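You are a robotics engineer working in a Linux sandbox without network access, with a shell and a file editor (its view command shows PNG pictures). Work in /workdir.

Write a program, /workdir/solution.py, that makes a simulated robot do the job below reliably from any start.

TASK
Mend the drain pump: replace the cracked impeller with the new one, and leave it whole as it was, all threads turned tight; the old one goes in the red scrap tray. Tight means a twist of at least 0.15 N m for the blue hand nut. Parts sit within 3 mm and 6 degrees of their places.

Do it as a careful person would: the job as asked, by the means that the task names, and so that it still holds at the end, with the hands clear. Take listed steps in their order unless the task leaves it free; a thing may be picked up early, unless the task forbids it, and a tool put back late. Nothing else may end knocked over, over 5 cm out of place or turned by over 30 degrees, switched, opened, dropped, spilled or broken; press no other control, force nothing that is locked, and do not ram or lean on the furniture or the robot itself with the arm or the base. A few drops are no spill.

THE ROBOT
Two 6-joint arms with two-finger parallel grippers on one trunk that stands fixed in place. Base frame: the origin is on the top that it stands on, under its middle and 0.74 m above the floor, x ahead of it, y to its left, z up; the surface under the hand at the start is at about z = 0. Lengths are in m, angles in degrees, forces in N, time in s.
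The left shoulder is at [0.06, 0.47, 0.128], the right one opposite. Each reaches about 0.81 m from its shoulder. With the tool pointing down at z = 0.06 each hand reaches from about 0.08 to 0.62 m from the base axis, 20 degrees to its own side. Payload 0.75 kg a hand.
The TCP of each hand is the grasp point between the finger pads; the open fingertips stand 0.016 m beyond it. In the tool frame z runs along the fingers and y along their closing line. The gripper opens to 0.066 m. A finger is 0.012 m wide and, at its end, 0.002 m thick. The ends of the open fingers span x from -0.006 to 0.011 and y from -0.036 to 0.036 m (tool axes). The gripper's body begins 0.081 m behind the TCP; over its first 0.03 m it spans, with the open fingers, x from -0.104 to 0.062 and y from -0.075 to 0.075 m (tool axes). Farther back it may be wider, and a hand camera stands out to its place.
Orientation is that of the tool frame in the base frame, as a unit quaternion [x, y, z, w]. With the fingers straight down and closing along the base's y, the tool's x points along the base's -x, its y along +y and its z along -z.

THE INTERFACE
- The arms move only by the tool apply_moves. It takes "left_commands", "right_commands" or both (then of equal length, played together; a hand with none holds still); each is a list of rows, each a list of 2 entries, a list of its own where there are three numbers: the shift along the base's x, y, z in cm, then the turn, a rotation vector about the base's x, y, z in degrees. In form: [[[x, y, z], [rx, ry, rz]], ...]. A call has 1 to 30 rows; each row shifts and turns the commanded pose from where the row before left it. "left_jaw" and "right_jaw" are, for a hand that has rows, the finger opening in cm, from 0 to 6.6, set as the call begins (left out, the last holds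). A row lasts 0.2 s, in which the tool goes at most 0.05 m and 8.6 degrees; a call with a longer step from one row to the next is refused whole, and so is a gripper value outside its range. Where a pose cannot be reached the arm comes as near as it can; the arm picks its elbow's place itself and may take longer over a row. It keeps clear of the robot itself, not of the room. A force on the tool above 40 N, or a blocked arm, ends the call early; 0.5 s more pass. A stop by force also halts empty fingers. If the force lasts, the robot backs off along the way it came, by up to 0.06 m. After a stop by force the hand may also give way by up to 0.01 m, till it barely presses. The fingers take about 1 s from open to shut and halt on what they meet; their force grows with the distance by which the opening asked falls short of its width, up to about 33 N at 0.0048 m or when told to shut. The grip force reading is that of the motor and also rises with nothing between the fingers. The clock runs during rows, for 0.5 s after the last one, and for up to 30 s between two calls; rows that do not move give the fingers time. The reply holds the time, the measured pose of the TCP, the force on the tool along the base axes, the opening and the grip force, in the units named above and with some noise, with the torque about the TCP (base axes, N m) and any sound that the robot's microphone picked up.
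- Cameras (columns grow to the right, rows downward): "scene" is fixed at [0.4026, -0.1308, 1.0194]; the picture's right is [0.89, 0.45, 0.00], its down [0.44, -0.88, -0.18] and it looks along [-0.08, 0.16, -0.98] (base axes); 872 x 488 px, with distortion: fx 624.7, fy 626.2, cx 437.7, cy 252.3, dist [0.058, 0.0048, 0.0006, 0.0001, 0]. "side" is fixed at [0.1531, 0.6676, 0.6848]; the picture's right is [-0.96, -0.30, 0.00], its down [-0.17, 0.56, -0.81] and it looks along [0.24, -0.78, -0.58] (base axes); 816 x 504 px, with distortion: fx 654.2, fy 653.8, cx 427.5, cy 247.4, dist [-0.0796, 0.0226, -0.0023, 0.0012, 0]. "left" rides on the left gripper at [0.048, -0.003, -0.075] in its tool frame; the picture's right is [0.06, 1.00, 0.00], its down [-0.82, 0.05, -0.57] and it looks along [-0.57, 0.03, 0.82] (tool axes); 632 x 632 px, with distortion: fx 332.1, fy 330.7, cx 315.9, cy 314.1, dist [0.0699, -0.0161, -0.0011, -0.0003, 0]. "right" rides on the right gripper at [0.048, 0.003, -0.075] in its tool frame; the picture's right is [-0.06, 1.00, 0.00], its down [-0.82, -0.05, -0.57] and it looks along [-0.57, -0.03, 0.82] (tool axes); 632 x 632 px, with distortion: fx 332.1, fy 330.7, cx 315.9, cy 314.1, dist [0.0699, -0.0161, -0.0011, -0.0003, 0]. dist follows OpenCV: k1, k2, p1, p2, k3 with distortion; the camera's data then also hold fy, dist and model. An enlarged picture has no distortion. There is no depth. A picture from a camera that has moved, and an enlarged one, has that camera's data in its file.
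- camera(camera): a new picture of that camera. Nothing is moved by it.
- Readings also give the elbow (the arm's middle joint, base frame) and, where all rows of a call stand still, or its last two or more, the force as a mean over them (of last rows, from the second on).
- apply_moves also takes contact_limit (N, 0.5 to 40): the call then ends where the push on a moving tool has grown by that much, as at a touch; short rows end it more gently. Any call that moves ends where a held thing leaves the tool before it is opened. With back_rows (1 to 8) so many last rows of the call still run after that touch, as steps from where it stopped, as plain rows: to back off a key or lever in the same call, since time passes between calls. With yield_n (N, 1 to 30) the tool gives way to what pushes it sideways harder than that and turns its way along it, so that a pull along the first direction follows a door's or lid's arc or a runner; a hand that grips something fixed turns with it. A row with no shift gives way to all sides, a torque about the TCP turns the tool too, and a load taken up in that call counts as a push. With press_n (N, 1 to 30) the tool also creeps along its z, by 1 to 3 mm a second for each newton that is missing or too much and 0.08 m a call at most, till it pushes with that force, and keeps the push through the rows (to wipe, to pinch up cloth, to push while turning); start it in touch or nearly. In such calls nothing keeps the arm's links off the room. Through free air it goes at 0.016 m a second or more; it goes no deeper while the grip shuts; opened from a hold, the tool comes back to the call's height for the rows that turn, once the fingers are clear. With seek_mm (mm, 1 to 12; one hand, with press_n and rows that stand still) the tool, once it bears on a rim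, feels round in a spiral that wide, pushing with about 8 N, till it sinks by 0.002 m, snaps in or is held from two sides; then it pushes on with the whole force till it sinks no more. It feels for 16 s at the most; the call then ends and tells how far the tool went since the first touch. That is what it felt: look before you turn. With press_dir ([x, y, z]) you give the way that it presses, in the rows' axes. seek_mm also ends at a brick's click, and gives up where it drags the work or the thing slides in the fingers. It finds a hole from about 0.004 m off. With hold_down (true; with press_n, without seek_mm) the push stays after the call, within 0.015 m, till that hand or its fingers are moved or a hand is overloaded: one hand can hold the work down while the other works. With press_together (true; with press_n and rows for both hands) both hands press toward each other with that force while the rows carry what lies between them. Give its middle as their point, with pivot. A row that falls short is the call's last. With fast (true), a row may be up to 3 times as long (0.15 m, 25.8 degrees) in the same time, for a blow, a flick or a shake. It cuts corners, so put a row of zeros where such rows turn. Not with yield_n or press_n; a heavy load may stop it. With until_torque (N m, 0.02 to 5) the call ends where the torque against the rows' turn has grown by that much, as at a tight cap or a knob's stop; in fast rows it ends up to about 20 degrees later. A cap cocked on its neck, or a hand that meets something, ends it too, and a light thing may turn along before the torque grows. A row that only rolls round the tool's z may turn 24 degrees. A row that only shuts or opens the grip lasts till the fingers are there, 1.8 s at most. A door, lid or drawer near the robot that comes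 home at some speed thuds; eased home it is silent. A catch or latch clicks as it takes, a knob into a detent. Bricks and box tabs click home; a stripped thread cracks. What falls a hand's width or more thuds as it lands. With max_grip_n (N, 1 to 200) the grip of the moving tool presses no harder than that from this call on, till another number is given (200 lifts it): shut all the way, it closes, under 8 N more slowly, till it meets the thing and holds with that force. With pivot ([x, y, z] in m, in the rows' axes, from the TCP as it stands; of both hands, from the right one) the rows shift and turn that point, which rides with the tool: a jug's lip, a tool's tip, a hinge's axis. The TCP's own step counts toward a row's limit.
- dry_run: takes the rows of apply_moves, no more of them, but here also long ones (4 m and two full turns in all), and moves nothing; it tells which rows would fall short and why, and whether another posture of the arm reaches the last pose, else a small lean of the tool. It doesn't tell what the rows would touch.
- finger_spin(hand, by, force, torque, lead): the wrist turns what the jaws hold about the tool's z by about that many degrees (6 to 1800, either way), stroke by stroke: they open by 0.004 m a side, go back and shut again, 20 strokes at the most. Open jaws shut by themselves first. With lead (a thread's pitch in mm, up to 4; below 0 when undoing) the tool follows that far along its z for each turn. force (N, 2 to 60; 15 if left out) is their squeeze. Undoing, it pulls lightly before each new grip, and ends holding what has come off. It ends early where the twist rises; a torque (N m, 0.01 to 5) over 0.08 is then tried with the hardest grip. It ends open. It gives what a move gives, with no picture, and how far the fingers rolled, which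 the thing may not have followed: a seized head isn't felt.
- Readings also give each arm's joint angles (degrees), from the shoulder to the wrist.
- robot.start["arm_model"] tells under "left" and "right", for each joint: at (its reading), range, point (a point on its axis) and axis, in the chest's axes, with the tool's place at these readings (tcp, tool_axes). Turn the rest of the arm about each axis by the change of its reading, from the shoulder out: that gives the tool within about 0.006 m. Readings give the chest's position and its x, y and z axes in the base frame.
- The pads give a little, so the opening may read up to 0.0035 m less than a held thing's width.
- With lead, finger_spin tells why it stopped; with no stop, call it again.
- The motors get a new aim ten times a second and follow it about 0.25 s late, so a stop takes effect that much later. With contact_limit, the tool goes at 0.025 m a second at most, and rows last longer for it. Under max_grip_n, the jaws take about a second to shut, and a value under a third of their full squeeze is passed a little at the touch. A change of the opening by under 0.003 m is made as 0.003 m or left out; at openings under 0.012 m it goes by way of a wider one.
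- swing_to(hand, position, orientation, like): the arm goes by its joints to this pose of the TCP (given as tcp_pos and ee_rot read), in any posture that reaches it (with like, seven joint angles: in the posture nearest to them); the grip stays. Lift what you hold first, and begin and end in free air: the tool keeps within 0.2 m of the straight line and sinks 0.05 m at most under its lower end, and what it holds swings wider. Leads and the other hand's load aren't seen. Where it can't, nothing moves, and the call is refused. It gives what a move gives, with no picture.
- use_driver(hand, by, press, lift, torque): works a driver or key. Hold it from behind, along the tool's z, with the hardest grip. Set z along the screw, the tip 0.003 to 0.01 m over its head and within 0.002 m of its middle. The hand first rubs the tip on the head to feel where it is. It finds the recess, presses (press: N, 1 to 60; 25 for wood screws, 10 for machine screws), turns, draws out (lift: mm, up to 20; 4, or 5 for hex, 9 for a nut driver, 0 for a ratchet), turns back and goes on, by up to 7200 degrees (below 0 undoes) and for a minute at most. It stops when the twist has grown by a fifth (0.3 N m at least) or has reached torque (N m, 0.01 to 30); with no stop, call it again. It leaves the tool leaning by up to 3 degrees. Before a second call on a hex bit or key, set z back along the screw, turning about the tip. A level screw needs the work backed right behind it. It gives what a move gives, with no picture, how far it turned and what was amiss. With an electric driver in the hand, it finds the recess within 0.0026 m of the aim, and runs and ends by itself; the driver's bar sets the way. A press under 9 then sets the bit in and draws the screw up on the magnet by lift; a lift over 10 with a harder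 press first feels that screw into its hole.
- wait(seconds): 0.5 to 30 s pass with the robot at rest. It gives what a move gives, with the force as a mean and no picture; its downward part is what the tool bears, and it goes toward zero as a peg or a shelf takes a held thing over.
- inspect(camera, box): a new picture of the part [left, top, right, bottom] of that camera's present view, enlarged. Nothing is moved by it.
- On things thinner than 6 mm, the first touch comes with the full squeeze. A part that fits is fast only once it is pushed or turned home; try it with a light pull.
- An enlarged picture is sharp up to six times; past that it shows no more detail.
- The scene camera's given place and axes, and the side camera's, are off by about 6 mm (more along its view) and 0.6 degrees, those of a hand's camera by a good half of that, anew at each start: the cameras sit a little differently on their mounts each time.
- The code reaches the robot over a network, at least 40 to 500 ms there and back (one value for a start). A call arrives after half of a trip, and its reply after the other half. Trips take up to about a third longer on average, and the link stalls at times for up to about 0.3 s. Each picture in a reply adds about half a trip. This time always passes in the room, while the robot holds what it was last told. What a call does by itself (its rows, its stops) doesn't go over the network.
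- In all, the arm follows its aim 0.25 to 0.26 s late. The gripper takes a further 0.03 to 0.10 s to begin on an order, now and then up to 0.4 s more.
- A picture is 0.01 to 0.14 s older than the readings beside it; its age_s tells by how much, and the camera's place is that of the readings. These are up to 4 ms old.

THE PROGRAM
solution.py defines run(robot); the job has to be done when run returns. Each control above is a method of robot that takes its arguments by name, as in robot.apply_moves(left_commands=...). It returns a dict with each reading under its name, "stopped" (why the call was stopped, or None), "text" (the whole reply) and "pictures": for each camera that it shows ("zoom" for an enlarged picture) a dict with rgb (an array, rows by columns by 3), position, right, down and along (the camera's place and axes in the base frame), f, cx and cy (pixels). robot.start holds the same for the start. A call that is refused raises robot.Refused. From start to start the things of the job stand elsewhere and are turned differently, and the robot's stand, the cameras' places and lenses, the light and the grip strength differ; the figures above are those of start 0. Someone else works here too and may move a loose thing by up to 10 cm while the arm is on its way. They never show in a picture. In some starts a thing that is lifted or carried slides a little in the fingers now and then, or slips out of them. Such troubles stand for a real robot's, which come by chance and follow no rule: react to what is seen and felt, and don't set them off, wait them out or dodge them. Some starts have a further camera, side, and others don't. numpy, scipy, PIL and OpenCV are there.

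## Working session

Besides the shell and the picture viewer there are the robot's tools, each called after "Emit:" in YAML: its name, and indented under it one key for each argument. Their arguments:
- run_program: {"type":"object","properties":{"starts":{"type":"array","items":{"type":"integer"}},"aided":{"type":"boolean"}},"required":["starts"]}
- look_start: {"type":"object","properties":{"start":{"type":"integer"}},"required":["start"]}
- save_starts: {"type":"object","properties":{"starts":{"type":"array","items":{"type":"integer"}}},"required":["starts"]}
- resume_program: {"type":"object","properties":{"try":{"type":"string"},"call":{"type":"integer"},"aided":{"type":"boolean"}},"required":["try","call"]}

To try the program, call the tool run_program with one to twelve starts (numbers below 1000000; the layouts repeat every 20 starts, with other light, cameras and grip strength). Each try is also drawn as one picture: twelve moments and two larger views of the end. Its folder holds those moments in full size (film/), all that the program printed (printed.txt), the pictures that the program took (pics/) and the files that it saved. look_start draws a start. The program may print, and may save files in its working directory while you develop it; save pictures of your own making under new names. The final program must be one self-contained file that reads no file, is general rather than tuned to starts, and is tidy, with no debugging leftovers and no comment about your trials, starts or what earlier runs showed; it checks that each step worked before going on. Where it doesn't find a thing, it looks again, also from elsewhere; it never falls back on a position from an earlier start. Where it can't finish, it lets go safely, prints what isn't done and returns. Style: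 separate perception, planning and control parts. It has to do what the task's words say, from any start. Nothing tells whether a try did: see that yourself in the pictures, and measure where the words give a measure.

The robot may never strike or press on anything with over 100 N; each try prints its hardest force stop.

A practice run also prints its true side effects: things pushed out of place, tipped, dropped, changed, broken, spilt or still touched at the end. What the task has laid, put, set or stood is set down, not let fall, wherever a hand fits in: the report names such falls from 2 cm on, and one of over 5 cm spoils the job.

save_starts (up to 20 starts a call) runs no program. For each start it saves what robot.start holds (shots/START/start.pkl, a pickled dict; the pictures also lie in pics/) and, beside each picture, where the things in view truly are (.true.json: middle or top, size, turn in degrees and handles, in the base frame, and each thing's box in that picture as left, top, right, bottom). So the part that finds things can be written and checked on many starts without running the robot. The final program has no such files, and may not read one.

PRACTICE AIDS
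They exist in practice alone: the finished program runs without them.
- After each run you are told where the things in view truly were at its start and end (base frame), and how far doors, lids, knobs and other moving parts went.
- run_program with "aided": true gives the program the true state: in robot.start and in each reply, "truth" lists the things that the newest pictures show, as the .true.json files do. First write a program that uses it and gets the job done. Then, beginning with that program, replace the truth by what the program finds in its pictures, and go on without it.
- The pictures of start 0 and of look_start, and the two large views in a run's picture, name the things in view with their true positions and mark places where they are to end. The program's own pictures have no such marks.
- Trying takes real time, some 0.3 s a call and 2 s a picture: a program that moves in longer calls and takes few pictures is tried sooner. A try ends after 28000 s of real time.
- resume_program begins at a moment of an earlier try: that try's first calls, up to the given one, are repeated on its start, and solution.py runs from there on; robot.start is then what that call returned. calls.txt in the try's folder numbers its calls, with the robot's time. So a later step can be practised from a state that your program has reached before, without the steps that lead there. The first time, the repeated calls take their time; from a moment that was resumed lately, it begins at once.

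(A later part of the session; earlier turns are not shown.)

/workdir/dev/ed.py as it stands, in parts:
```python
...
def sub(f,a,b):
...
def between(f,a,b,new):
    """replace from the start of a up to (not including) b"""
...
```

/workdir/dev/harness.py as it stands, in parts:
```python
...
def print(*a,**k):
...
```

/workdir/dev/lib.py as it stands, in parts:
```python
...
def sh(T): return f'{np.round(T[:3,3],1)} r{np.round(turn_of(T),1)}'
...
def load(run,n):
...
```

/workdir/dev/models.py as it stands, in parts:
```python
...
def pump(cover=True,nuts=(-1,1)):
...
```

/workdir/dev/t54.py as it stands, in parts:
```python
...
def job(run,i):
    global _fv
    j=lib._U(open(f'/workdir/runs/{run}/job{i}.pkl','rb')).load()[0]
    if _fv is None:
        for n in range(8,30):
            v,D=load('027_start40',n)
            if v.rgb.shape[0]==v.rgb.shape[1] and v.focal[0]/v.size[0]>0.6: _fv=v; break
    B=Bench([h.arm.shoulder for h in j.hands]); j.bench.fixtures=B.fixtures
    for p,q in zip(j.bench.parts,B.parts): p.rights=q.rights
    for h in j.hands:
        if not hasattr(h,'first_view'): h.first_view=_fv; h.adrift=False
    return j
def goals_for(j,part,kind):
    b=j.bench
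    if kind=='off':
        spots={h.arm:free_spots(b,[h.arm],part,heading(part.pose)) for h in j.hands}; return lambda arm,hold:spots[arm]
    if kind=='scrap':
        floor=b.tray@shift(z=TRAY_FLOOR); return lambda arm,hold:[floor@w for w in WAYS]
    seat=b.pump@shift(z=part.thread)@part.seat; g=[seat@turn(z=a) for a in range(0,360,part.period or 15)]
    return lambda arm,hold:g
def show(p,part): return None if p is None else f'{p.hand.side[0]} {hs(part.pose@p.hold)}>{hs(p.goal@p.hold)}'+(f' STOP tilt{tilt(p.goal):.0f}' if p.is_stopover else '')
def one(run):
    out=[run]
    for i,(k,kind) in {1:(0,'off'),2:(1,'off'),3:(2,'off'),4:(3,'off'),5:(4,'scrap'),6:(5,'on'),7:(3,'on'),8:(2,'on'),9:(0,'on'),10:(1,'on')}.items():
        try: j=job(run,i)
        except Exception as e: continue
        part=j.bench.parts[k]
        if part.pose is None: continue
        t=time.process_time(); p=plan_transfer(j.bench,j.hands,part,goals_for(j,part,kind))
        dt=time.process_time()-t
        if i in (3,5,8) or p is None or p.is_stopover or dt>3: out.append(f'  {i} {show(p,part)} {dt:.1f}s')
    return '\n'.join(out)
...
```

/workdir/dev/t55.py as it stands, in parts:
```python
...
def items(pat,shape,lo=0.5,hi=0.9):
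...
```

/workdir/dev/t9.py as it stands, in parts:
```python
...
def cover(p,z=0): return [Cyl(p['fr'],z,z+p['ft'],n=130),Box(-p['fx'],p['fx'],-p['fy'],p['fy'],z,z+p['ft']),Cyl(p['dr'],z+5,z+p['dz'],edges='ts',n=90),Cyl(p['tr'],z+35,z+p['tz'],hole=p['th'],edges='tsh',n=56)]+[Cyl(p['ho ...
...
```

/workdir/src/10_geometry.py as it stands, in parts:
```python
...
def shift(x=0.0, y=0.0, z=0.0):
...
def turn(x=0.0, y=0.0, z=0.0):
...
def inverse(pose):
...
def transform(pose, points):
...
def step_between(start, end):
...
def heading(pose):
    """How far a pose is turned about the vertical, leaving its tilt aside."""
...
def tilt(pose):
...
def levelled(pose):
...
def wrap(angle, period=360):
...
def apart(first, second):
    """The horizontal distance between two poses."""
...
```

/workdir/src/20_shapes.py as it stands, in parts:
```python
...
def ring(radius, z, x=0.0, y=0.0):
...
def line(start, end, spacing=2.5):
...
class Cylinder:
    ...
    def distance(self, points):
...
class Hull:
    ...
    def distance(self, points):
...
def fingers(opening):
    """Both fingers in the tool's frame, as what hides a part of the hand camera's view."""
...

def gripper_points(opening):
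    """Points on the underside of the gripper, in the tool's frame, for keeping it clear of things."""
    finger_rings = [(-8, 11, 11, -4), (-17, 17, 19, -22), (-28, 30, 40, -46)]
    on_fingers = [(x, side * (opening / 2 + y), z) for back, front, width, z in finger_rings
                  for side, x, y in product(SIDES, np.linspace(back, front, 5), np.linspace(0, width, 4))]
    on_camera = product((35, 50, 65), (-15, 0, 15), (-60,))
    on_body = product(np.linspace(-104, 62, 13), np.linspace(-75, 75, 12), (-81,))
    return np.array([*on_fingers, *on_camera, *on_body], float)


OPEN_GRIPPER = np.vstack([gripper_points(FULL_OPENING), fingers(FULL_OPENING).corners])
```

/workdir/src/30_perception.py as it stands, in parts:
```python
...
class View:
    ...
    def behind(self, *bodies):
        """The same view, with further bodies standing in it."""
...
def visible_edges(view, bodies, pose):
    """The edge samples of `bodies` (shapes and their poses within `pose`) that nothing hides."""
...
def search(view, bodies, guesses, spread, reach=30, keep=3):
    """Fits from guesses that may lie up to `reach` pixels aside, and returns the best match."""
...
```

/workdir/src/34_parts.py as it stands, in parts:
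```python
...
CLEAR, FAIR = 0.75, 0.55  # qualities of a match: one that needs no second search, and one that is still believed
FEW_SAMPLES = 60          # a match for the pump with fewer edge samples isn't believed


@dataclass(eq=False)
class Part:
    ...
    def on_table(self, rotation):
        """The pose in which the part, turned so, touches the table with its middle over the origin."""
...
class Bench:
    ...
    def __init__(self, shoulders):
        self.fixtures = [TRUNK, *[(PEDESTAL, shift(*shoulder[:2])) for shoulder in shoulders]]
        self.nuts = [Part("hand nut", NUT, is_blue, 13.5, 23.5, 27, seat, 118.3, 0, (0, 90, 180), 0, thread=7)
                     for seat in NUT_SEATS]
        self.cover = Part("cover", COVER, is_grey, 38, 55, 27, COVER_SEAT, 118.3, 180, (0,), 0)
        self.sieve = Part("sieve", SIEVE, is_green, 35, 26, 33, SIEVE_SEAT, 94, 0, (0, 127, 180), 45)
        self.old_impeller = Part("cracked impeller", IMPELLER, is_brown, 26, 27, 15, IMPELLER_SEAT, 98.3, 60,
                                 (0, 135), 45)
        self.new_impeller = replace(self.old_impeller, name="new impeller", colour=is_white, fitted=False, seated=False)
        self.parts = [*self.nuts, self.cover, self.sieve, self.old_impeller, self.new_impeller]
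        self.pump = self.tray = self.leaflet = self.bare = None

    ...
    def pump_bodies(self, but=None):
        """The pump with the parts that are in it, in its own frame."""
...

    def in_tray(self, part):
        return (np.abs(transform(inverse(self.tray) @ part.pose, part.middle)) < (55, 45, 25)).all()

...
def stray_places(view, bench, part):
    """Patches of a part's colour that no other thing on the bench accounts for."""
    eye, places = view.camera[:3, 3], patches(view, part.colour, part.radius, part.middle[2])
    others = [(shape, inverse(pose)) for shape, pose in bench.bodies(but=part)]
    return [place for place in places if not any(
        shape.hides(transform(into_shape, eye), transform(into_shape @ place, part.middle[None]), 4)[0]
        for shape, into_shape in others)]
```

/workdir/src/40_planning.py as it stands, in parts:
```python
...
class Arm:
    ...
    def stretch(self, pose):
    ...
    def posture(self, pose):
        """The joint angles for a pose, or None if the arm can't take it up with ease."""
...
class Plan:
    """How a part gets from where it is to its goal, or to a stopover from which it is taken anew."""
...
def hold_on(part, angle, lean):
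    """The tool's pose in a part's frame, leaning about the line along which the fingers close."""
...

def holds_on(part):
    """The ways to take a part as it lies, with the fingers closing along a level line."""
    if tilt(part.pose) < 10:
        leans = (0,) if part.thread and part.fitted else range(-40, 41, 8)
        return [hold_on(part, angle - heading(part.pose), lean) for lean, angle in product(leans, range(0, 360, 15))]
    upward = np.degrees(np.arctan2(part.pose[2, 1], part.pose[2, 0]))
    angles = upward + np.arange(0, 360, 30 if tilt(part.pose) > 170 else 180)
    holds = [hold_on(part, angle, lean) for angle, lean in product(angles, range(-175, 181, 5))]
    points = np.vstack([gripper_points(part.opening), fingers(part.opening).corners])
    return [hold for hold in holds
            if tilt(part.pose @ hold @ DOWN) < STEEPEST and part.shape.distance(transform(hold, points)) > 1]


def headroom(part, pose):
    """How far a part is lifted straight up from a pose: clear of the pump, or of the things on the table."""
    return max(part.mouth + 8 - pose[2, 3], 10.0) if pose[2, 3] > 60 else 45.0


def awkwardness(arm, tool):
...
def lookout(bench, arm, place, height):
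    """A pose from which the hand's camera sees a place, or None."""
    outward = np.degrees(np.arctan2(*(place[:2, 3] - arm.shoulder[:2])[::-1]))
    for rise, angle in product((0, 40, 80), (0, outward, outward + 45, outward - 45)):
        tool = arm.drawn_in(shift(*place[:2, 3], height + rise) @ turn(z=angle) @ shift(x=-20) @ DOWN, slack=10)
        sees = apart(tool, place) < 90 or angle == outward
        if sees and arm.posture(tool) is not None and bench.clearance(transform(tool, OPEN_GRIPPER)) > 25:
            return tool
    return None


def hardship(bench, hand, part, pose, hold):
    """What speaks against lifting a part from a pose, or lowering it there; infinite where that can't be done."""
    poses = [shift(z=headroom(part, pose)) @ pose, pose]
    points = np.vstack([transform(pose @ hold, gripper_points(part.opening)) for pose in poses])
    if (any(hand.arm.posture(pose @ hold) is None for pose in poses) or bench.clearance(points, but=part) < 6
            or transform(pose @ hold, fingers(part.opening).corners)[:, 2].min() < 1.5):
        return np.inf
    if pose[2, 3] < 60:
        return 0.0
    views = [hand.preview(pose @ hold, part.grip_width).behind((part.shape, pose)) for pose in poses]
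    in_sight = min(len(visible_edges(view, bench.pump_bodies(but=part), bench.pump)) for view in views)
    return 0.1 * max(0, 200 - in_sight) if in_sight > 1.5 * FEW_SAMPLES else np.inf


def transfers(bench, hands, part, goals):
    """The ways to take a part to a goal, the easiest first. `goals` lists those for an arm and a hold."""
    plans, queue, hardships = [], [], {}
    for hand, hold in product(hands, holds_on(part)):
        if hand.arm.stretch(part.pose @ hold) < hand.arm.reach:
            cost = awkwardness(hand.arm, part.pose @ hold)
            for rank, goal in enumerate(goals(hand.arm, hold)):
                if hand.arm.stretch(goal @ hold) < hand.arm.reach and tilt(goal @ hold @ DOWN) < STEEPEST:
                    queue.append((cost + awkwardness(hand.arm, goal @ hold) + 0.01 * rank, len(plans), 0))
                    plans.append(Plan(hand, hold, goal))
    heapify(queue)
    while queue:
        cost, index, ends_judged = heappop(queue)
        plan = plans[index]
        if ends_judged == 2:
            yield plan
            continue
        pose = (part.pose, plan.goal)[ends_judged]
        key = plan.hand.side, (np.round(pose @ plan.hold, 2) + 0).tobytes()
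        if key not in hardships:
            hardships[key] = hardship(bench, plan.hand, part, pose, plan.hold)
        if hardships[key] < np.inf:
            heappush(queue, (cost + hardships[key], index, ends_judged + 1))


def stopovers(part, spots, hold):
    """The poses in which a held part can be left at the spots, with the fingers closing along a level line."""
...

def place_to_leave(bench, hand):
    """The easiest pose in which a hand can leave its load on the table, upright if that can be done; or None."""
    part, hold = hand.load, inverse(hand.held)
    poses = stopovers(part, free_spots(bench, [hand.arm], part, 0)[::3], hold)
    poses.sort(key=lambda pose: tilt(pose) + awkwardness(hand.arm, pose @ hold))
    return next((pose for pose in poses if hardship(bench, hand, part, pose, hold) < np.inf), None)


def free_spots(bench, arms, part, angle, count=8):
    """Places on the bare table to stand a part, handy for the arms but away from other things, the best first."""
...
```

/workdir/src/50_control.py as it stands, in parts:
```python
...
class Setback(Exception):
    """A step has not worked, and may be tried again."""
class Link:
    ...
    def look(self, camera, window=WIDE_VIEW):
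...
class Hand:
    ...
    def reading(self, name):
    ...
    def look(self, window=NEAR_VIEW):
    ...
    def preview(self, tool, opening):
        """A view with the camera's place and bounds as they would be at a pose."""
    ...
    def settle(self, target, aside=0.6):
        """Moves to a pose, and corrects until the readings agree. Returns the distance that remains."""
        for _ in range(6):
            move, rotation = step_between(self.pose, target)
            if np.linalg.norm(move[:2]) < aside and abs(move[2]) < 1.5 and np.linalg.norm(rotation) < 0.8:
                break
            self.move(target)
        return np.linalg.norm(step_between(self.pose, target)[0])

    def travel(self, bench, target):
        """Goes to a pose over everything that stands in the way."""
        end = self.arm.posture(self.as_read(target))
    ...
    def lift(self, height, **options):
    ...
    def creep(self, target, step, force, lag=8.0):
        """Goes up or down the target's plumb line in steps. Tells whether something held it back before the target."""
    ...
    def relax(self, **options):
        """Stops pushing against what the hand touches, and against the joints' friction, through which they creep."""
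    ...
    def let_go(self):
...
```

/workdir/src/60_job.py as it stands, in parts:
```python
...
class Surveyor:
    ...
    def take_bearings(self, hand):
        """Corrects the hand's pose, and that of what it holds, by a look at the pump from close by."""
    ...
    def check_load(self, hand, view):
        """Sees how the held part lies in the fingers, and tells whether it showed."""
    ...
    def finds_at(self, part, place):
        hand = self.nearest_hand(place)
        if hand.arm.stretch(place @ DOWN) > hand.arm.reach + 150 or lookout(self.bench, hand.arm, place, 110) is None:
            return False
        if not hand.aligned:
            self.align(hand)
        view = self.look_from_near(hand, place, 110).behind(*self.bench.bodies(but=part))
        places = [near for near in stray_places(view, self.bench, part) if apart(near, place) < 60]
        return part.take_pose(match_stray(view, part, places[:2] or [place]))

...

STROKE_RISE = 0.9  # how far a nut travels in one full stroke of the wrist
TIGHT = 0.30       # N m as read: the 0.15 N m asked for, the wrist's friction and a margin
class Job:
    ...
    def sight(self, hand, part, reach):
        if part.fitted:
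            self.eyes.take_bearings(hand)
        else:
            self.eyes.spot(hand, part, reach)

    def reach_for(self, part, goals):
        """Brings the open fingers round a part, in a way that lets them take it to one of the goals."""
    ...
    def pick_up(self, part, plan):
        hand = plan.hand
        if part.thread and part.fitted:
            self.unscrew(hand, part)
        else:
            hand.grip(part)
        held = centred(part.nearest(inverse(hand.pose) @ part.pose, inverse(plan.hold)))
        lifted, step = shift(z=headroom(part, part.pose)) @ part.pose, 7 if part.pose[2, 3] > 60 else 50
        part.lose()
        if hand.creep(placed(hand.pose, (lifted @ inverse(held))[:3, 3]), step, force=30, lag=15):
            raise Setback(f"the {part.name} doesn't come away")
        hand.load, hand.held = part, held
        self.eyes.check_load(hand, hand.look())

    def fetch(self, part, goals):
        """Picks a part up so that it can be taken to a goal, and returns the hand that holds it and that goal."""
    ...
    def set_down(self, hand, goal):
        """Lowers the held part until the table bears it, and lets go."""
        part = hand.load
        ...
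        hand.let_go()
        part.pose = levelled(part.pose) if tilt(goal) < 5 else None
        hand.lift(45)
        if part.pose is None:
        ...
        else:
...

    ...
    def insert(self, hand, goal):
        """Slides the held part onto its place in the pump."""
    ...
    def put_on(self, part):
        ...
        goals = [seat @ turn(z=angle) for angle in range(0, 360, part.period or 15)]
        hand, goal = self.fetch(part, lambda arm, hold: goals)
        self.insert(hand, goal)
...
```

```bash
cd /workdir && python3 dev/lay.py | head -60; cat dev/lib.py dev/ed.py dev/drops.py; ls runs | tail -30
```

```text
0 pump [0.33 0.05] 0.50/0.59 nutR 0.56/0.53 | imp [0.47, -0.011] 0.63/0.62 rel [140. -61.] | tray [0.441, -0.142] -90.0 0.72/0.50 | leaf [9, 9] 0 1
1 pump [0.33 0.05] 0.50/0.59 nutR 0.56/0.53 | imp [0.227, -0.075] 0.57/0.43 rel [-103. -125.] | tray [0.417, -0.151] 41.0 0.72/0.48 | leaf [9, 9] 0 1
2 pump [0.28 0.05] 0.47/0.56 nutR 0.53/0.50 | imp [0.097, -0.111] 0.58/0.36 rel [-183. -161.] | tray [0.28, -0.29] -90.0 0.79/0.28 | leaf [0.66, 0.094] -88.0 1
3 pump [0.28 0.1 ] 0.43/0.61 nutR 0.49/0.55 | imp [0.179, 0.103] 0.39/0.59 rel [-101.    3.] | tray [0.232, -0.122] 74.0 0.62/0.39 | leaf [0.611, 0.158] -102.0 1
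4 pump [0.33 0.05] 0.50/0.59 nutR 0.56/0.53 | imp [0.406, -0.033] 0.61/0.56 rel [ 76. -83.] | tray [0.261, -0.156] 116.0 0.66/0.37 | leaf [0.604, 0.085] -87.0 1
5 pump [0.28 0.1 ] 0.43/0.61 nutR 0.49/0.55 | imp [0.169, -0.043] 0.52/0.44 rel [-111. -143.] | tray [0.28, -0.24] -90.0 0.74/0.32 | leaf [0.571, 0.014] -95.0 1
6 pump [0.33 0.  ] 0.54/0.54 nutR 0.60/0.49 | imp [0.237, -0.052] 0.55/0.45 rel [-93. -52.] | tray [0.439, -0.184] -97.0 0.76/0.47 | leaf [0.677, 0.112] -88.0 1
7 pump [0.28 0.1 ] 0.43/0.61 nutR 0.49/0.55 | imp [0.409, 0.072] 0.53/0.64 rel [129. -28.] | tray [0.28, -0.24] -90.0 0.74/0.32 | leaf [0.596, 0.177] -95.0 1
8 pump [0.23 0.1 ] 0.41/0.59 nutR 0.47/0.53 | imp [0.1, 0.106] 0.37/0.58 rel [-130.    6.] | tray [0.23, -0.24] -90.0 0.73/0.29 | leaf [0.48, 0.2] -104.0 1
9 pump [0.28 0.1 ] 0.43/0.61 nutR 0.49/0.55 | imp [0.292, -0.039] 0.56/0.49 rel [  12. -139.] | tray [0.28, -0.24] -90.0 0.74/0.32 | leaf [0.607, 0.159] -101.0 1
10 pump [0.28 0.1 ] 0.43/0.61 nutR 0.49/0.55 | imp [0.391, 0.104] 0.49/0.66 rel [111.   4.] | tray [0.28, -0.24] -90.0 0.74/0.32 | leaf [0.605, -0.023] -97.0 1
11 pump [0.28 0.1 ] 0.43/0.61 nutR 0.49/0.55 | imp [0.155, 0.133] 0.35/0.61 rel [-125.   33.] | tray [0.28, -0.24] -90.0 0.74/0.32 | leaf [0.62, -0.031] -79.0 1
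12 pump [0.28 0.1 ] 0.43/0.61 nutR 0.49/0.55 | imp [0.127, 0.081] 0.39/0.56 rel [-153.  -19.] | tray [0.28, -0.24] -90.0 0.74/0.32 | leaf [0.526, 0.021] -108.0 1
13 pump [0.28 0.1 ] 0.43/0.61 nutR 0.49/0.55 | imp [0.322, -0.026] 0.56/0.52 rel [  42. -126.] | tray [0.28, -0.24] -90.0 0.74/0.32 | leaf [0.565, -0.02] -85.0 1
14 pump [0.18 0.1 ] 0.39/0.58 nutR 0.45/0.52 | imp [0.152, -0.047] 0.53/0.43 rel [ -28. -147.] | tray [0.18, -0.24] -90.0 0.72/0.26 | leaf [0.512, 0.081] -78.0 1
15 pump [0.33 0.05] 0.50/0.59 nutR 0.56/0.53 | imp [0.322, -0.166] 0.69/0.40 rel [  -8. -216.] | tray [0.33, -0.29] -90.0 0.81/0.32 | leaf [0.617, 0.112] -110.0 1
16 pump [0.28 0.05] 0.47/0.56 nutR 0.53/0.50 | imp [0.301, -0.085] 0.61/0.45 rel [  21. -135.] | tray [0.331, -0.247] 138.0 0.77/0.35 | leaf [0.57, 0.105] -86.0 1
17 pump [0.23 0.1 ] 0.41/0.59 nutR 0.47/0.53 | imp [0.305, -0.084] 0.61/0.46 rel [  75. -184.] | tray [0.23, -0.24] -90.0 0.73/0.29 | leaf [0.549, 0.016] -72.0 1
18 pump [0.33 0.1 ] 0.46/0.63 nutR 0.51/0.57 | imp [0.431, 0.03] 0.58/0.62 rel [101. -70.] | tray [0.33, -0.111] -6.0 0.64/0.45 | leaf [0.674, 0.188] -76.0 1
19 pump [0.28 0.1 ] 0.43/0.61 nutR 0.49/0.55 | imp [0.303, 0.23] 0.34/0.74 rel [ 23. 130.] | tray [0.28, -0.24] -90.0 0.74/0.32 | leaf [0.513, 0.214] -78.0 1
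"""dev helpers: loads the program's parts into this namespace"""
import glob,pickle,sys,os
for _f in sorted(glob.glob('/workdir/src/*.py')): exec(compile(open(_f).read(),_f,'exec'))
np.set_printoptions(linewidth=200,suppress=True,precision=2)
from mont import mont
def sh(T): return f'{np.round(T[:3,3],1)} r{np.round(turn_of(T),1)}'
def overlay(view,bodies,pose,blockers=(),im=None,k=2):
    if im is None: im=cv2.resize(view.rgb[...,::-1].astype(np.uint8),None,fx=k,fy=k,interpolation=cv2.INTER_CUBIC)
    e=moved_edges(pose,visible_edges(view.behind(*blockers),bodies,pose)); e=e[view.contains(view.pixels(e[:,:3]))]
    if len(e)==0: return im
    u,n=view.project(e); off,w=view.nearest_edges(u,n,2)
    for p,o,ww in zip(u,off,w):
        cv2.circle(im,tuple(np.round(((p+.5)*k-.5)*16).astype(int)),int(11*k),(0,255,0) if ww>0.5 and abs(o)<0.8 else (0,255,255) if ww>0 and abs(o)<0.8 else (0,0,255),-1,cv2.LINE_AA,4)
    return im
def mm(T): T=T.copy(); T[:3,3]*=1e3; return T
def dims(items,model,p,free,reaches=(6,4,3,2,2)):
    """items: (view,pose,spread,blockers); coordinate-free joint fit of dimensions and poses"""
    p=dict(p); poses=[i[1] for i in items]; nf=len(free)
    for reach in reaches:
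      for it in range(2):
        B=model(p); Bk=[model({**p,k:p[k]+0.05}) for k in free]; N=nf+6*len(items); H=np.zeros((N,N)); g=np.zeros(N); R=[]
        for i,(v,T0,sp,bl) in enumerate(items):
            T=poses[i]; e=moved_edges(T,visible_edges(v,B,T)); e=e[v.contains(v.pixels(e[:,:3]))]; u,n=v.project(e); r,w=v.nearest_edges(u,n,reach); R.append(r[w>.5])
            d=transform(inverse(v.camera),e[:,:3])[:,2:]; G=np.c_[n*v.focal,((v.centre-u)*n).sum(1)]/d@v.camera[:3,:3].T
            Jm=np.zeros((len(r),N)); Jm[:,nf+6*i:nf+6*i+6]=np.c_[G,np.radians(np.cross(e[:,:3]-T[:3,3],G))]
            from scipy.spatial import cKDTree
            for k in range(nf):
                f=moved_edges(T,visible_edges(v,Bk[k],T)); dd,j=cKDTree(f*[1,1,1,5,5,5]).query(e*[1,1,1,5,5,5]); dv=f[j,:3]-e[:,:3]
                Jm[:,k]=np.where(dd<0.3,(dv*G).sum(1)/0.05,0)
            W=w/(1+(r/(0.25*reach))**2)**2; H+=Jm.T@(W[:,None]*Jm); g+=Jm.T@(W*r)
            s=slice(nf+6*i,nf+6*i+6); K=np.diag(1/np.square(sp,dtype=float)); H[s,s]+=K; g[s]-=K@np.hstack(step_between(T0,T))
        H[:nf,:nf]+=np.eye(nf); x=np.linalg.solve(H,g)
        for k in range(nf): p[free[k]]+=x[k]
        poses=[stepped(T,x[nf+6*i:nf+6*i+3],x[nf+6*i+3:nf+6*i+6]) for i,T in enumerate(poses)]
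    sd=np.sqrt(np.diag(np.linalg.inv(H))); print('med',np.median(np.abs(np.hstack(R))).round(2),' '.join(f'{k}={p[k]:.2f}({s:.2f})' for k,s in zip(free,sd)))
    return p,poses
def rest(k): return pickle.load(open(glob.glob(f'/workdir/runs/01[45]_start{k}/rest.pkl')[0],'rb'))
def bgr(v): return np.clip(v.rgb[...,::-1],0,255).astype(np.uint8).copy()
def wide(ims,out,cols,w):
    t=[cv2.resize(i,(w,int(w*ims[0].shape[0]/ims[0].shape[1])),interpolation=cv2.INTER_AREA) for i in ims]
    for k,i in enumerate(t): cv2.putText(i,str(k),(4,16),0,0.5,(0,255,255),1)
    while len(t)%cols: t.append(0*t[0])
    cv2.imwrite(out,np.vstack([np.hstack(t[i:i+cols]) for i in range(0,len(t),cols)]))
class _U(pickle.Unpickler):
    def persistent_load(s,k): return globals().get(k)
def load(run,n):
    D=_U(open(f'/workdir/runs/{run}/s{n:03d}.pkl','rb')).load(); c=D['camera']
    v=View(dict(rgb=D['rgb'],f=D['focal'][0],fy=D['focal'][1],cx=D['centre'][0]+.5,cy=D['centre'][1]+.5,right=c[:3,0],down=c[:3,1],along=c[:3,2],position=c[:3,3]/1e3))
    v.tool=D['tool']; v.screens=D['screens']; return v,D
def name(D): return [k for k,v in globals().items() if v is D['bodies'][0][0]][0]
def _f(f):
    f=f if f.endswith('.py') else f+'.py'
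    return '/workdir/src/'+f if '/' not in f else f
def sub(f,a,b):
    f=_f(f)
    s=open(f).read(); assert s.count(a)==1,(f,s.count(a),a); open(f,'w').write(s.replace(a,b))
def between(f,a,b,new):
    """replace from the start of a up to (not including) b"""
    f=_f(f)
    s=open(f).read(); assert s.count(a)==1,(f,s.count(a),a); i=s.index(a); j=s.index(b,i+len(a)) if b else len(s); open(f,'w').write(s[:i]+new+s[j:])
import glob,re,sys,ast
for r in sorted(glob.glob(f'/workdir/runs/{sys.argv[1]}_*')):
    L=open(r+'/log.txt').read().splitlines(); last=''
    for i,l in enumerate(L):
        if 'DROP' in l: last=re.sub(r'\s+',' ',l.split('DROP')[1].split('lean')[0])
        if 'TRUTH' in l:
            T=ast.literal_eval(l.split('TRUTH ')[1]); odd=[(t[0][-5:],t[1],t[3]) for t in T if t[3]>3]
            why=L[i-1].split('Setback: ')[-1][:34]
            if 'injected' in why or 'left the' in L[i-1]: print(r[-2:],l.split()[0],last if 'injected' in why else 'REAL',odd)
028_start52
028_start57
029_start40
029_start57
030_start42
030_start52
030_start54
030_start57
030_start58
030_start63
030_start65
030_start69
030_start73
030_start75
030_start76
030_start79
031_start52
031_start73
031_start80
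031_start81
031_start82
031_start84
031_start86
031_start88
031_start91
031_start94
031_start97
031_start98
032_start97
033_start97
```

View /workdir/start0/pics/000_scene.png

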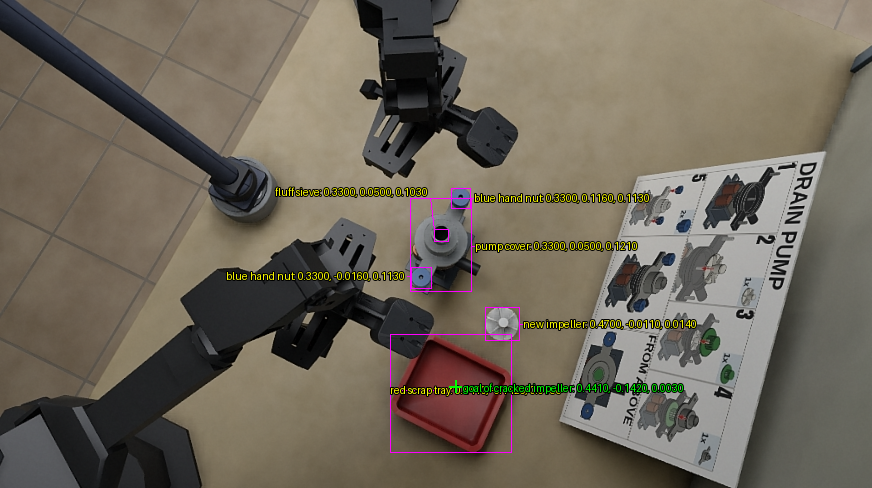

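```bash
cd /workdir && for r in runs/030_*; do echo -n "${r: -2}: "; awk '/=== step/{s=$NF} /plan \(/{print s, $0}' $r/log.txt | python3 -c "
import sys,re,math
o=[]
for l in sys.stdin:
    L=[math.hypot(*map(float,m.split())) for m in re.findall(r'lean\[([^\]]*)\]',l)]
    o.append(f\"{l.split()[0]}{l.split('(')[1][1]}:{math.degrees(math.asin(min(1,math.radians(L[1])))):.0f}\"+('S' if 'True' in l else ''))
print(' '.join(o))"; done; grep -h "settle miss" runs/030_*/log.txt | wc -l; python3 - <<'E'
import re,glob,numpy as np
F=[]
for f in glob.glob('/workdir/runs/030_*/log.txt'):
    for l in open(f):
        if 'step miss' in l:
            F.append([float(x) for x in re.search(r'F \[([^\]]*)\]',l).group(1).split()])
F=np.array(F); print(len(F),np.percentile(F[:,2],[1,10,50,90,99,100]))
E
```

```text
42: 1l:0 2r:0 3l:0 4l:0 5r:16 6r:16 7l:0 8l:0 9l:0 9l:0 10r:0 10r:0
52: 1l:0 2l:0 3l:0 4l:0 5r:24 6l:0 7l:0 7l:0 7l:0 7l:0 7l:0 7l:0 7l:0 7l:0
54: 1l:0 2l:0 3l:0 4l:0 5r:16 6l:0 7l:0 8l:0 9l:0 9l:0 10l:0 10l:0
57: 1l:0 2l:0 3l:0 4l:0 5r:24 6l:16 7l:0 8l:0 9l:0 9l:0 10l:0 10l:0
58: 1l:0 2l:0 3l:0 4l:0 5l:32 6r:32 7l:0 8l:0 9l:0 9l:0 10l:0 10l:0
63: 1l:0 2l:0 3l:0 4l:0 5l:24 6l:0 7l:0 8l:0 9l:0 9l:0 10l:0 10l:0
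65: 1l:0 2l:0 3l:0 4l:0 5r:24 6l:0 7l:0 7l:0 7l:0 8l:0 9l:0 9l:0 10l:0 10l:0
69: 1l:0 2l:0 3l:0 4l:0 5r:24 6r:24 7l:0 8l:0 9l:0 9l:0 10l:0 10l:0
73: 
75: 1l:0 2r:0 3l:0 4l:0 5r:16 6r:24 7l:0 7l:16 8l:0 9l:0 9l:0 10r:8 10r:0
76: 1l:0 2r:0 3l:0 4l:0 5r:8 6r:16 7l:0 8l:0 8l:0 9l:0 9l:0 10r:0 10r:0
79: 1l:0 2l:0 3l:0 4l:0 5r:24 6l:8 7l:0 8l:0 9l:0 9l:0 9l:0 9l:0 10l:0 10l:0
686
1517 [-24.5    -5.1     2.2    13.44   19.068  24.7  ]
```

```bash
cd /workdir && cp -r src dev/src_033 && cat > /tmp/p1.py <<'E'
from ed import *
# ---- B: a denser gripper
between('20_shapes','def gripper_points(opening):','OPEN_GRIPPER =','''def gripper_points(opening):
    """Points on the underside of the gripper, in the tool's frame, for keeping it clear of things."""
    on_fingers = []
    for z in np.linspace(-4, -46, 6):
        back, front, width = [np.interp(-z, (4, 22, 46), sizes) for sizes in ((-8, -17, -28), (11, 19, 30), (11, 19, 40))]
        on_fingers += [(x, side * (opening / 2 + y), z)
                       for side, x, y in product(SIDES, np.linspace(back, front, 5), np.linspace(0, width, 4))]
    on_camera = product(np.linspace(35, 65, 4), np.linspace(-15, 15, 4), (-60, -70))
    on_body = product(np.linspace(-104, 62, 22), np.linspace(-75, 75, 20), (-81,))
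    return np.array([*on_fingers, *on_camera, *on_body], float)


''')
# ---- D
sub('34_parts','(0, 90, 180), 0, thread=7)','(0, 90, 180), 12, thread=7)')
sub('34_parts','118.3, 180, (0,), 0)','118.3, 180, (0, 117, 180), 35)')
sub('34_parts','''    def in_tray(self, part):''','''    def takes_in(self, points):
        """Whether the points lie over that part of the table on which the work is done."""
        return bool((points[:, 0] < self.pump[0, 3] + WORK_AREA[0]).all() and (abs(points[:, 1]) < WORK_AREA[1]).all())

    def in_tray(self, part):''')
sub('34_parts','''FEW_SAMPLES = 60          # a match for the pump with fewer edge samples isn't believed
''','''FEW_SAMPLES = 60          # a match for the pump with fewer edge samples isn't believed
WORK_AREA = (440, 570)    # how far the hands go beyond the pump, and to either side of the trunk
''')
sub('34_parts','''    return [place for place in places if not any(
''','''    return [place for place in places if bench.takes_in(transform(place, ring(40, 0)[:, :3])) and not any(
''')
# ---- planning
between('40_planning','def holds_on(part):','def headroom','''def holds_on(part, pose):
    """The ways to take a part as it lies, with the fingers closing along a level line."""
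    if tilt(pose) < 10:
        leans = (0,) if part.thread and part.fitted and pose[2, 3] > 60 else range(-40, 41, 8)
        return [hold_on(part, angle - heading(pose), lean) for lean, angle in product(leans, range(0, 360, 15))]
    upward = np.degrees(np.arctan2(pose[2, 1], pose[2, 0]))
    angles = upward + np.arange(0, 360, 30 if tilt(pose) > 170 else 180)
    holds = [hold_on(part, angle, lean) for angle, lean in product(angles, range(-175, 181, 5))]
    points = np.vstack([gripper_points(part.opening), fingers(part.opening).corners])
    return [hold for hold in holds
            if tilt(pose @ hold @ DOWN) < STEEPEST and part.shape.distance(transform(hold, points)) > 1]


''')
sub('40_planning','''        sees = apart(tool, place) < 90 or angle == outward
        if sees and arm.posture(tool) is not None and bench.clearance(transform(tool, OPEN_GRIPPER)) > 25:
            return tool''','''        sees, points = apart(tool, place) < 90 or angle == outward, transform(tool, OPEN_GRIPPER)
        if sees and arm.posture(tool) is not None and bench.takes_in(points) and bench.clearance(points) > 25:
            return tool''')
between('40_planning','def hardship(','def place_to_leave','''def hardship(bench, hand, part, pose, hold):
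    """What speaks against lifting a part from a pose, or lowering it there; infinite where that can't be done."""
    poses = [shift(z=headroom(part, pose)) @ pose, pose]
    points = np.vstack([transform(pose @ hold, gripper_points(part.opening)) for pose in poses])
    if (points[:, 2].min() < 6 or transform(pose @ hold, fingers(part.opening).corners)[:, 2].min() < 1.5
            or not bench.takes_in(points) or any(hand.arm.posture(pose @ hold) is None for pose in poses)):
        return np.inf
    clearance = bench.clearance(points, but=part)
    cramp = np.interp(clearance, (6, 15), (6, 0)) if clearance > 6 else np.inf
    if pose[2, 3] < 60 or cramp == np.inf:
        return cramp
    views = [hand.preview(pose @ hold, part.grip_width).behind((part.shape, pose)) for pose in poses]
    in_sight = min(len(visible_edges(view, bench.pump_bodies(but=part), bench.pump)) for view in views)
    return cramp + 0.1 * max(0, 200 - in_sight) if in_sight > 1.5 * FEW_SAMPLES else np.inf


def transfers(bench, hands, part, start, goals):
    """The ways to take a part from a start to a goal, the easiest first. `goals` lists those for an arm and a hold."""
    plans, queue, hardships = [], [], {}
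    for hand, hold in product(hands, holds_on(part, start)):
        if hand.arm.stretch(start @ hold) < hand.arm.reach:
            cost = awkwardness(hand.arm, start @ hold)
            for rank, goal in enumerate(goals(hand.arm, hold)):
                if hand.arm.stretch(goal @ hold) < hand.arm.reach and tilt(goal @ hold @ DOWN) < STEEPEST:
                    queue.append((cost + awkwardness(hand.arm, goal @ hold) + 0.01 * rank, len(plans), 0))
                    plans.append(Plan(hand, hold, goal))
    heapify(queue)
    while queue:
        cost, index, ends_judged = heappop(queue)
        plan = plans[index]
        if ends_judged == 2:
            yield plan
            continue
        pose = (start, plan.goal)[ends_judged]
        key = plan.hand.side, (np.round(pose @ plan.hold, 2) + 0).tobytes()
        if key not in hardships:
            hardships[key] = hardship(bench, plan.hand, part, pose, plan.hold)
        if hardships[key] < np.inf:
            heappush(queue, (cost + hardships[key], index, ends_judged + 1))


def stopovers(part, spots, tilts, hold):
    """The poses, at these tilts, in which a held part can be left at the spots with the fingers closing level."""
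    spin = turn(z=np.degrees(np.arctan2(hold[0, 1], hold[1, 1])))
    angles = sorted({wrap(side * angle) for side in SIDES for angle in tilts}, key=abs)
    poses = [part.on_table(turn(y=angle) @ spin) for angle in angles
             if tilt(turn(y=angle) @ spin @ hold @ DOWN) < STEEPEST]
    return [spot @ way @ pose for pose, spot, way in product(poses, spots, WAYS)]


def plan_transfer(bench, hands, part, goals):
    """The easiest way to a goal, or else to a stopover that leads there; None if there is neither.

    At a stopover the part either stands upright for a new hold, or lies so that it can be stood up.
    """
    def easiest(start, goals):
        return next(transfers(bench, hands, part, start, goals), None)

    def leaving(spots, *tilts):
        return lambda arm, hold: stopovers(part, spots, tilts, hold)

    plan = easiest(part.pose, goals)
    if plan is not None:
        return plan
    arms = [hand.arm for hand in hands]
    spots = [spot for some in (arms, arms[:1], arms[1:]) for spot in free_spots(bench, some, part, 0)[:1]]
    standing = leaving([spot for spot in spots if easiest(spot, goals)], 0, part.rights)
    plan, tried = easiest(part.pose, standing), set()
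    if plan is not None:
        return replace(plan, is_stopover=True)
    for plan in transfers(bench, hands, part, part.pose, leaving(spots, part.tilts[1])):
        key = (np.round(plan.goal[:3, 2:], 1) + 0).tobytes()
        if key not in tried and easiest(plan.goal, standing):
            return replace(plan, is_stopover=True)
        tried.add(key)
    return None


''')
sub('40_planning','''stopovers(part, free_spots(bench, [hand.arm], part, 0)[::3], hold)''','''stopovers(part, free_spots(bench, [hand.arm], part, 0)[::3], (part.rights, *part.tilts), hold)''')
# ---- control
sub('50_control','''            self.move(target)
        return np''','''            self.move(target)
            if self.reading("contact_force")[2] > 20:
                self.relax()
                raise Setback(f"the {self.side} hand has come to bear on something")
        return np''')
sub('60_job','hand.arm.reach + 150 or','hand.arm.reach + 60 or')
between('60_job','''        self.eyes.check_load(hand, hand.look())
        tool = goal''','''        hand.lift(45)''','''        is_known = self.eyes.check_load(hand, hand.look())
        tool = goal @ inverse(hand.held)
        if is_known and hand.creep(shift(z=10) @ tool, step=9, force=10, lag=14):
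            raise Setback(f"something is in the way of the {part.name}")
        fingertips = transform(tool, fingers(hand.opening).corners)[:, 2].min()
        if not hand.creep(shift(z=-15 - fingertips) @ tool, step=3, force=8):
            raise Setback(f"the {part.name} doesn't meet the table")
        hand.let_go()
        part.pose = levelled(part.pose) if is_known and tilt(goal) < 5 else None
''')
sub('60_job','''            self.eyes.take_bearings(hand)
            move, rotation = step_between(hand.pose @ hand.held, above)
''','''            self.eyes.take_bearings(hand)
            if tilt(hand.held @ DOWN) > FIRM_LEAN + 12:
                raise Setback(f"the {hand.load.name} has swivelled in the fingers")
            move, rotation = step_between(hand.pose @ hand.held, above)
''')
sub('60_job','''self.fetch(part, lambda arm, hold: goals)''','''self.fetch(part, lambda arm, hold: goals if tilt(hold @ DOWN) < FIRM_LEAN else [])''')
sub('60_job','''STROKE_RISE = 0.9  #''','''FIRM_LEAN = 25.0   # a part that is held at a greater lean swivels in the fingers when it is pushed home
STROKE_RISE = 0.9  #''')
E
PYTHONPATH=dev python3 /tmp/p1.py && sed -i 's/for p,q in zip(j.bench.parts,B.parts): p.rights=q.rights/for p,q in zip(j.bench.parts,B.parts): p.rights=q.rights; p.tilts=q.tilts/; s/    return lambda arm,hold:g$/    return lambda arm,hold:g if tilt(hold@DOWN)<FIRM_LEAN else []/; s/Pool(8)/Pool(2)/' dev/t54.py && time python3 dev/t54.py
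```

```text
027_start40
  3 l [332  54 149] t0 y-0>[140 100  55] t0 y0 0.4s
  5 r [331  52 107] t16 y60>[ 442 -140   32] t16 y1 0.1s
  8 l [139 100  56] t0 y0>[332  54 149] t0 y-0 0.1s
027_start41
  3 l [328  47 149] t0 y0>[200 200  55] t0 y0 0.3s
  5 r [327  45 107] t16 y60>[ 416 -154   32] t16 y11 0.2s
  8 l [199 200  55] t0 y0>[328  47 149] t0 y0 0.1s
027_start42
  3 l [279  53 149] t0 y0>[420 200  55] t0 y0 0.3s
  5 r [277  52 107] t16 y30>[ 276 -288   32] t16 y-0 0.2s
  8 l [423 198  53] t0 y0>[279  53 149] t0 y1 0.1s
  10 r [ 256 -107   18] t29 y-169>[140 195  26] t48 y90 STOP tilt12 1.8s
027_start44
  3 l [331  49 149] t0 y0>[340 260  55] t0 y0 0.2s
  5 r [330  48 107] t16 y45>[ 260 -158   32] t16 y11 0.2s
  8 l [339 258  56] t0 y-0>[331  49 149] t0 y-0 0.1s
027_start46
  3 r [333  -5 150] t8 y30>[ 119 -121   56] t8 y30 0.3s
  5 r [333  -5 106] t8 y-0>[ 443 -186   31] t8 y-7 0.2s
  8 r [ 121 -120   57] t8 y30>[333  -5 150] t8 y30 0.1s
027_start47
  3 l [271  89 149] t0 y0>[280 300  55] t0 y0 0.3s
  5 r [269  86 107] t24 y60>[ 269 -248   32] t24 y-1 0.2s
  8 l [260 301  56] t0 y0>[271  89 149] t0 y1 0.1s
027_start48
  3 l [226 101 149] t0 y0>[340 480  55] t0 y0 0.2s
  5 r [225  98 107] t24 y60>[ 225 -240   32] t24 y-0 0.2s
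  8 l [323 437  53] t0 y0>[226 101 149] t0 y1 0.1s
027_start50
  3 l [283 107 149] t0 y0>[480 380  55] t0 y0 0.3s
  5 r [281 104 107] t24 y60>[ 277 -228   32] t24 y0 0.1s
  8 l [281 339  54] t0 y0>[283 107 149] t0 y0 0.1s
027_start52
  3 l [284 107 149] t0 y0>[440 400  55] t0 y0 0.3s
  5 r [283 104 107] t24 y60>[ 283 -232   32] t24 y0 0.2s
  8 l [440 398  56] t0 y0>[284 107 149] t0 y0 0.1s
027_start54
  3 l [182 105 151] t16 y-0>[ 351 -184   68] t51 y-60 STOP tilt35 2.5s
  5 r [184 103 107] t16 y75>[ 182 -235   32] t16 y-15 0.2s
  8 None 1.8s
027_start57
  3 l [231  99 149] t0 y0>[360 360  55] t0 y0 0.3s
  5 r [229  96 107] t24 y60>[ 233 -246   32] t24 y-0 0.2s
  8 l [360 363  53] t0 y-0>[231  99 149] t0 y-0 0.1s
027_start58
  3 l [328  98 149] t0 y0>[140  20  55] t0 y0 0.4s
  5 r [326  94 107] t32 y60>[ 324 -114   32] t32 y-6 0.6s
  8 l [140  18  55] t0 y0>[328  98 149] t0 y-0 0.1s
  10 l [ 33 162  18] t39 y-26>[316 300  19] t50 y-0 STOP tilt90 3.3s
026_start23
  3 l [277 102 149] t0 y-0>[100 200  55] t0 y0 0.2s
  5 l [275 102 107] t16 y-0>[ 229 -116   32] t16 y-76 0.2s
  8 l [100 214  56] t0 y0>[277 102 149] t0 y0 0.1s
026_start31
  3 l [278 100 149] t0 y0>[480 340  55] t0 y0 0.3s
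  5 r [276  97 107] t24 y60>[ 271 -238   32] t24 y1 0.2s
  8 l [483 338  54] t0 y-0>[278 100 149] t0 y5 0.1s
026_start35
  3 l [333  54 149] t0 y0>[160 160  55] t0 y0 0.3s
  5 r [332  52 107] t16 y60>[ 330 -286   32] t16 y-0 0.1s
  8 l [163 159  54] t0 y0>[333  54 149] t0 y-5 0.1s
026_start39
  3 l [285 100 149] t0 y0>[180  20  55] t0 y0 0.2s
  5 r [283  97 107] t24 y60>[ 281 -244   32] t24 y0 0.2s
  8 l [181 239  55] t0 y0>[285 100 149] t0 y-0 0.1s
real	0m36.642s
user	0m59.806s
sys	0m0.905s
```

```bash
cd /workdir && cat > dev/t57.py <<'E'
import sys; sys.path.insert(0,'/workdir/dev')
from t54 import *
j=job('027_start54',3); b=j.bench; part=b.cover
print(sh(b.pump), [ (p.name,p.pose is not None and np.round(p.pose[:3,3])) for p in b.parts], sh(b.tray), b.leaflet and sh(b.leaflet[1]))
for h in j.hands:
    S=free_spots(b,[h.arm],part,heading(part.pose)); print(h.side,[np.round(s[:2,3]) for s in S])
    hold=hold_on(part,-heading(part.pose),0)
    print(hardship(b,h,part,part.pose,hold),[hardship(b,h,part,s,hold) for s in S])
j=job('027_start54',8); print(sh(j.bench.cover.pose))
E
python3 dev/t57.py
```

```text
[184.3 105.3   0. ] r[ 0.   0.  -0.5] [('hand nut', array([279., 242.,  -1.])), ('hand nut', array([281., -80.,   0.])), ('cover', array([184., 105.,  94.])), ('sieve', array([184., 105.,  88.])), ('cracked impeller', array([184., 105.,  78.])), ('new impeller', array([155., -43.,   1.]))] [ 182. -236.    0.] r[0. 0. 0.] [423.  66.   0.] r[ 0.  0. 12.]
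left []
0.0 []
right [array([ 360., -200.]), array([ 360., -180.]), array([ 360., -160.]), array([ 360., -220.]), array([ 360., -240.]), array([ 360., -260.]), array([ 380., -260.]), array([ 360., -140.])]
inf [np.float64(0.0), np.float64(0.0), np.float64(0.0), np.float64(0.0), np.float64(0.0), np.float64(0.0), np.float64(0.0), np.float64(0.0)]
[ 364.  -194.9    2.4] r[ 0.   0.  -0.9]
```

```bash
cd /workdir && sed -i "s#runs=sorted.*#runs=sorted(os.path.basename(r) for r in glob.glob('/workdir/runs/03[01]_*'))#; s/if i in (3,5,8) or p is None/if p is not None and tilt(p.hold@DOWN)>25 or p is None/" dev/t54.py && time python3 dev/t54.py | tr '\n' ' ' | sed 's/ 03/\n03/g'
```

```text
030_start42
030_start52
030_start54
030_start57
030_start58
030_start63
030_start65
030_start69
030_start73
030_start75
030_start76
030_start79
031_start52
031_start73
031_start80
031_start81
031_start82
031_start84   10 r [  47 -110   18] t36 y-139>[136  98  26] t43 y30 STOP tilt12 1.5s
031_start86   9 r [548  -1  17] t42 y-158>[141  58  20] t40 y-60 STOP tilt90 2.3s
031_start88
031_start91
031_start94
031_start97
031_start98 
real	0m49.773s
user	1m10.601s
sys	0m3.344s
```

```bash
cd /workdir && cat > dev/t57.py <<'E'
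import sys; sys.path.insert(0,'/workdir/dev')
from t54 import *
for i,(k,kind) in {5:(4,'scrap'),6:(5,'on')}.items():
    j=job('030_start58',i); part=j.bench.parts[k]; p=plan_transfer(j.bench,j.hands,part,goals_for(j,part,kind)); print(show(p,part))
E
python3 dev/t57.py; grep -n "plan (" runs/030_start58/log.txt | sed -n 5,6p
```

```text
r [326  95 107] t24 y60>[ 325 -114   32] t24 y-6
r [427  25  30] t24 y75>[327  95 107] t24 y82
221: 287  378.4       plan ('left', '[323.5  97.8 107.2] lean[30.4  0. ] yaw-0', '->', '[ 326.3 -110.1   32.2] lean[ 12.5 -27.7] yaw-66', False)
260: 327  425.3       plan ('right', '[427.   24.   29.5] lean[ 7.9 29.3] yaw75', '->', '[327.2  93.6 107.2] lean[ 4.2 30.1] yaw82', False)
```

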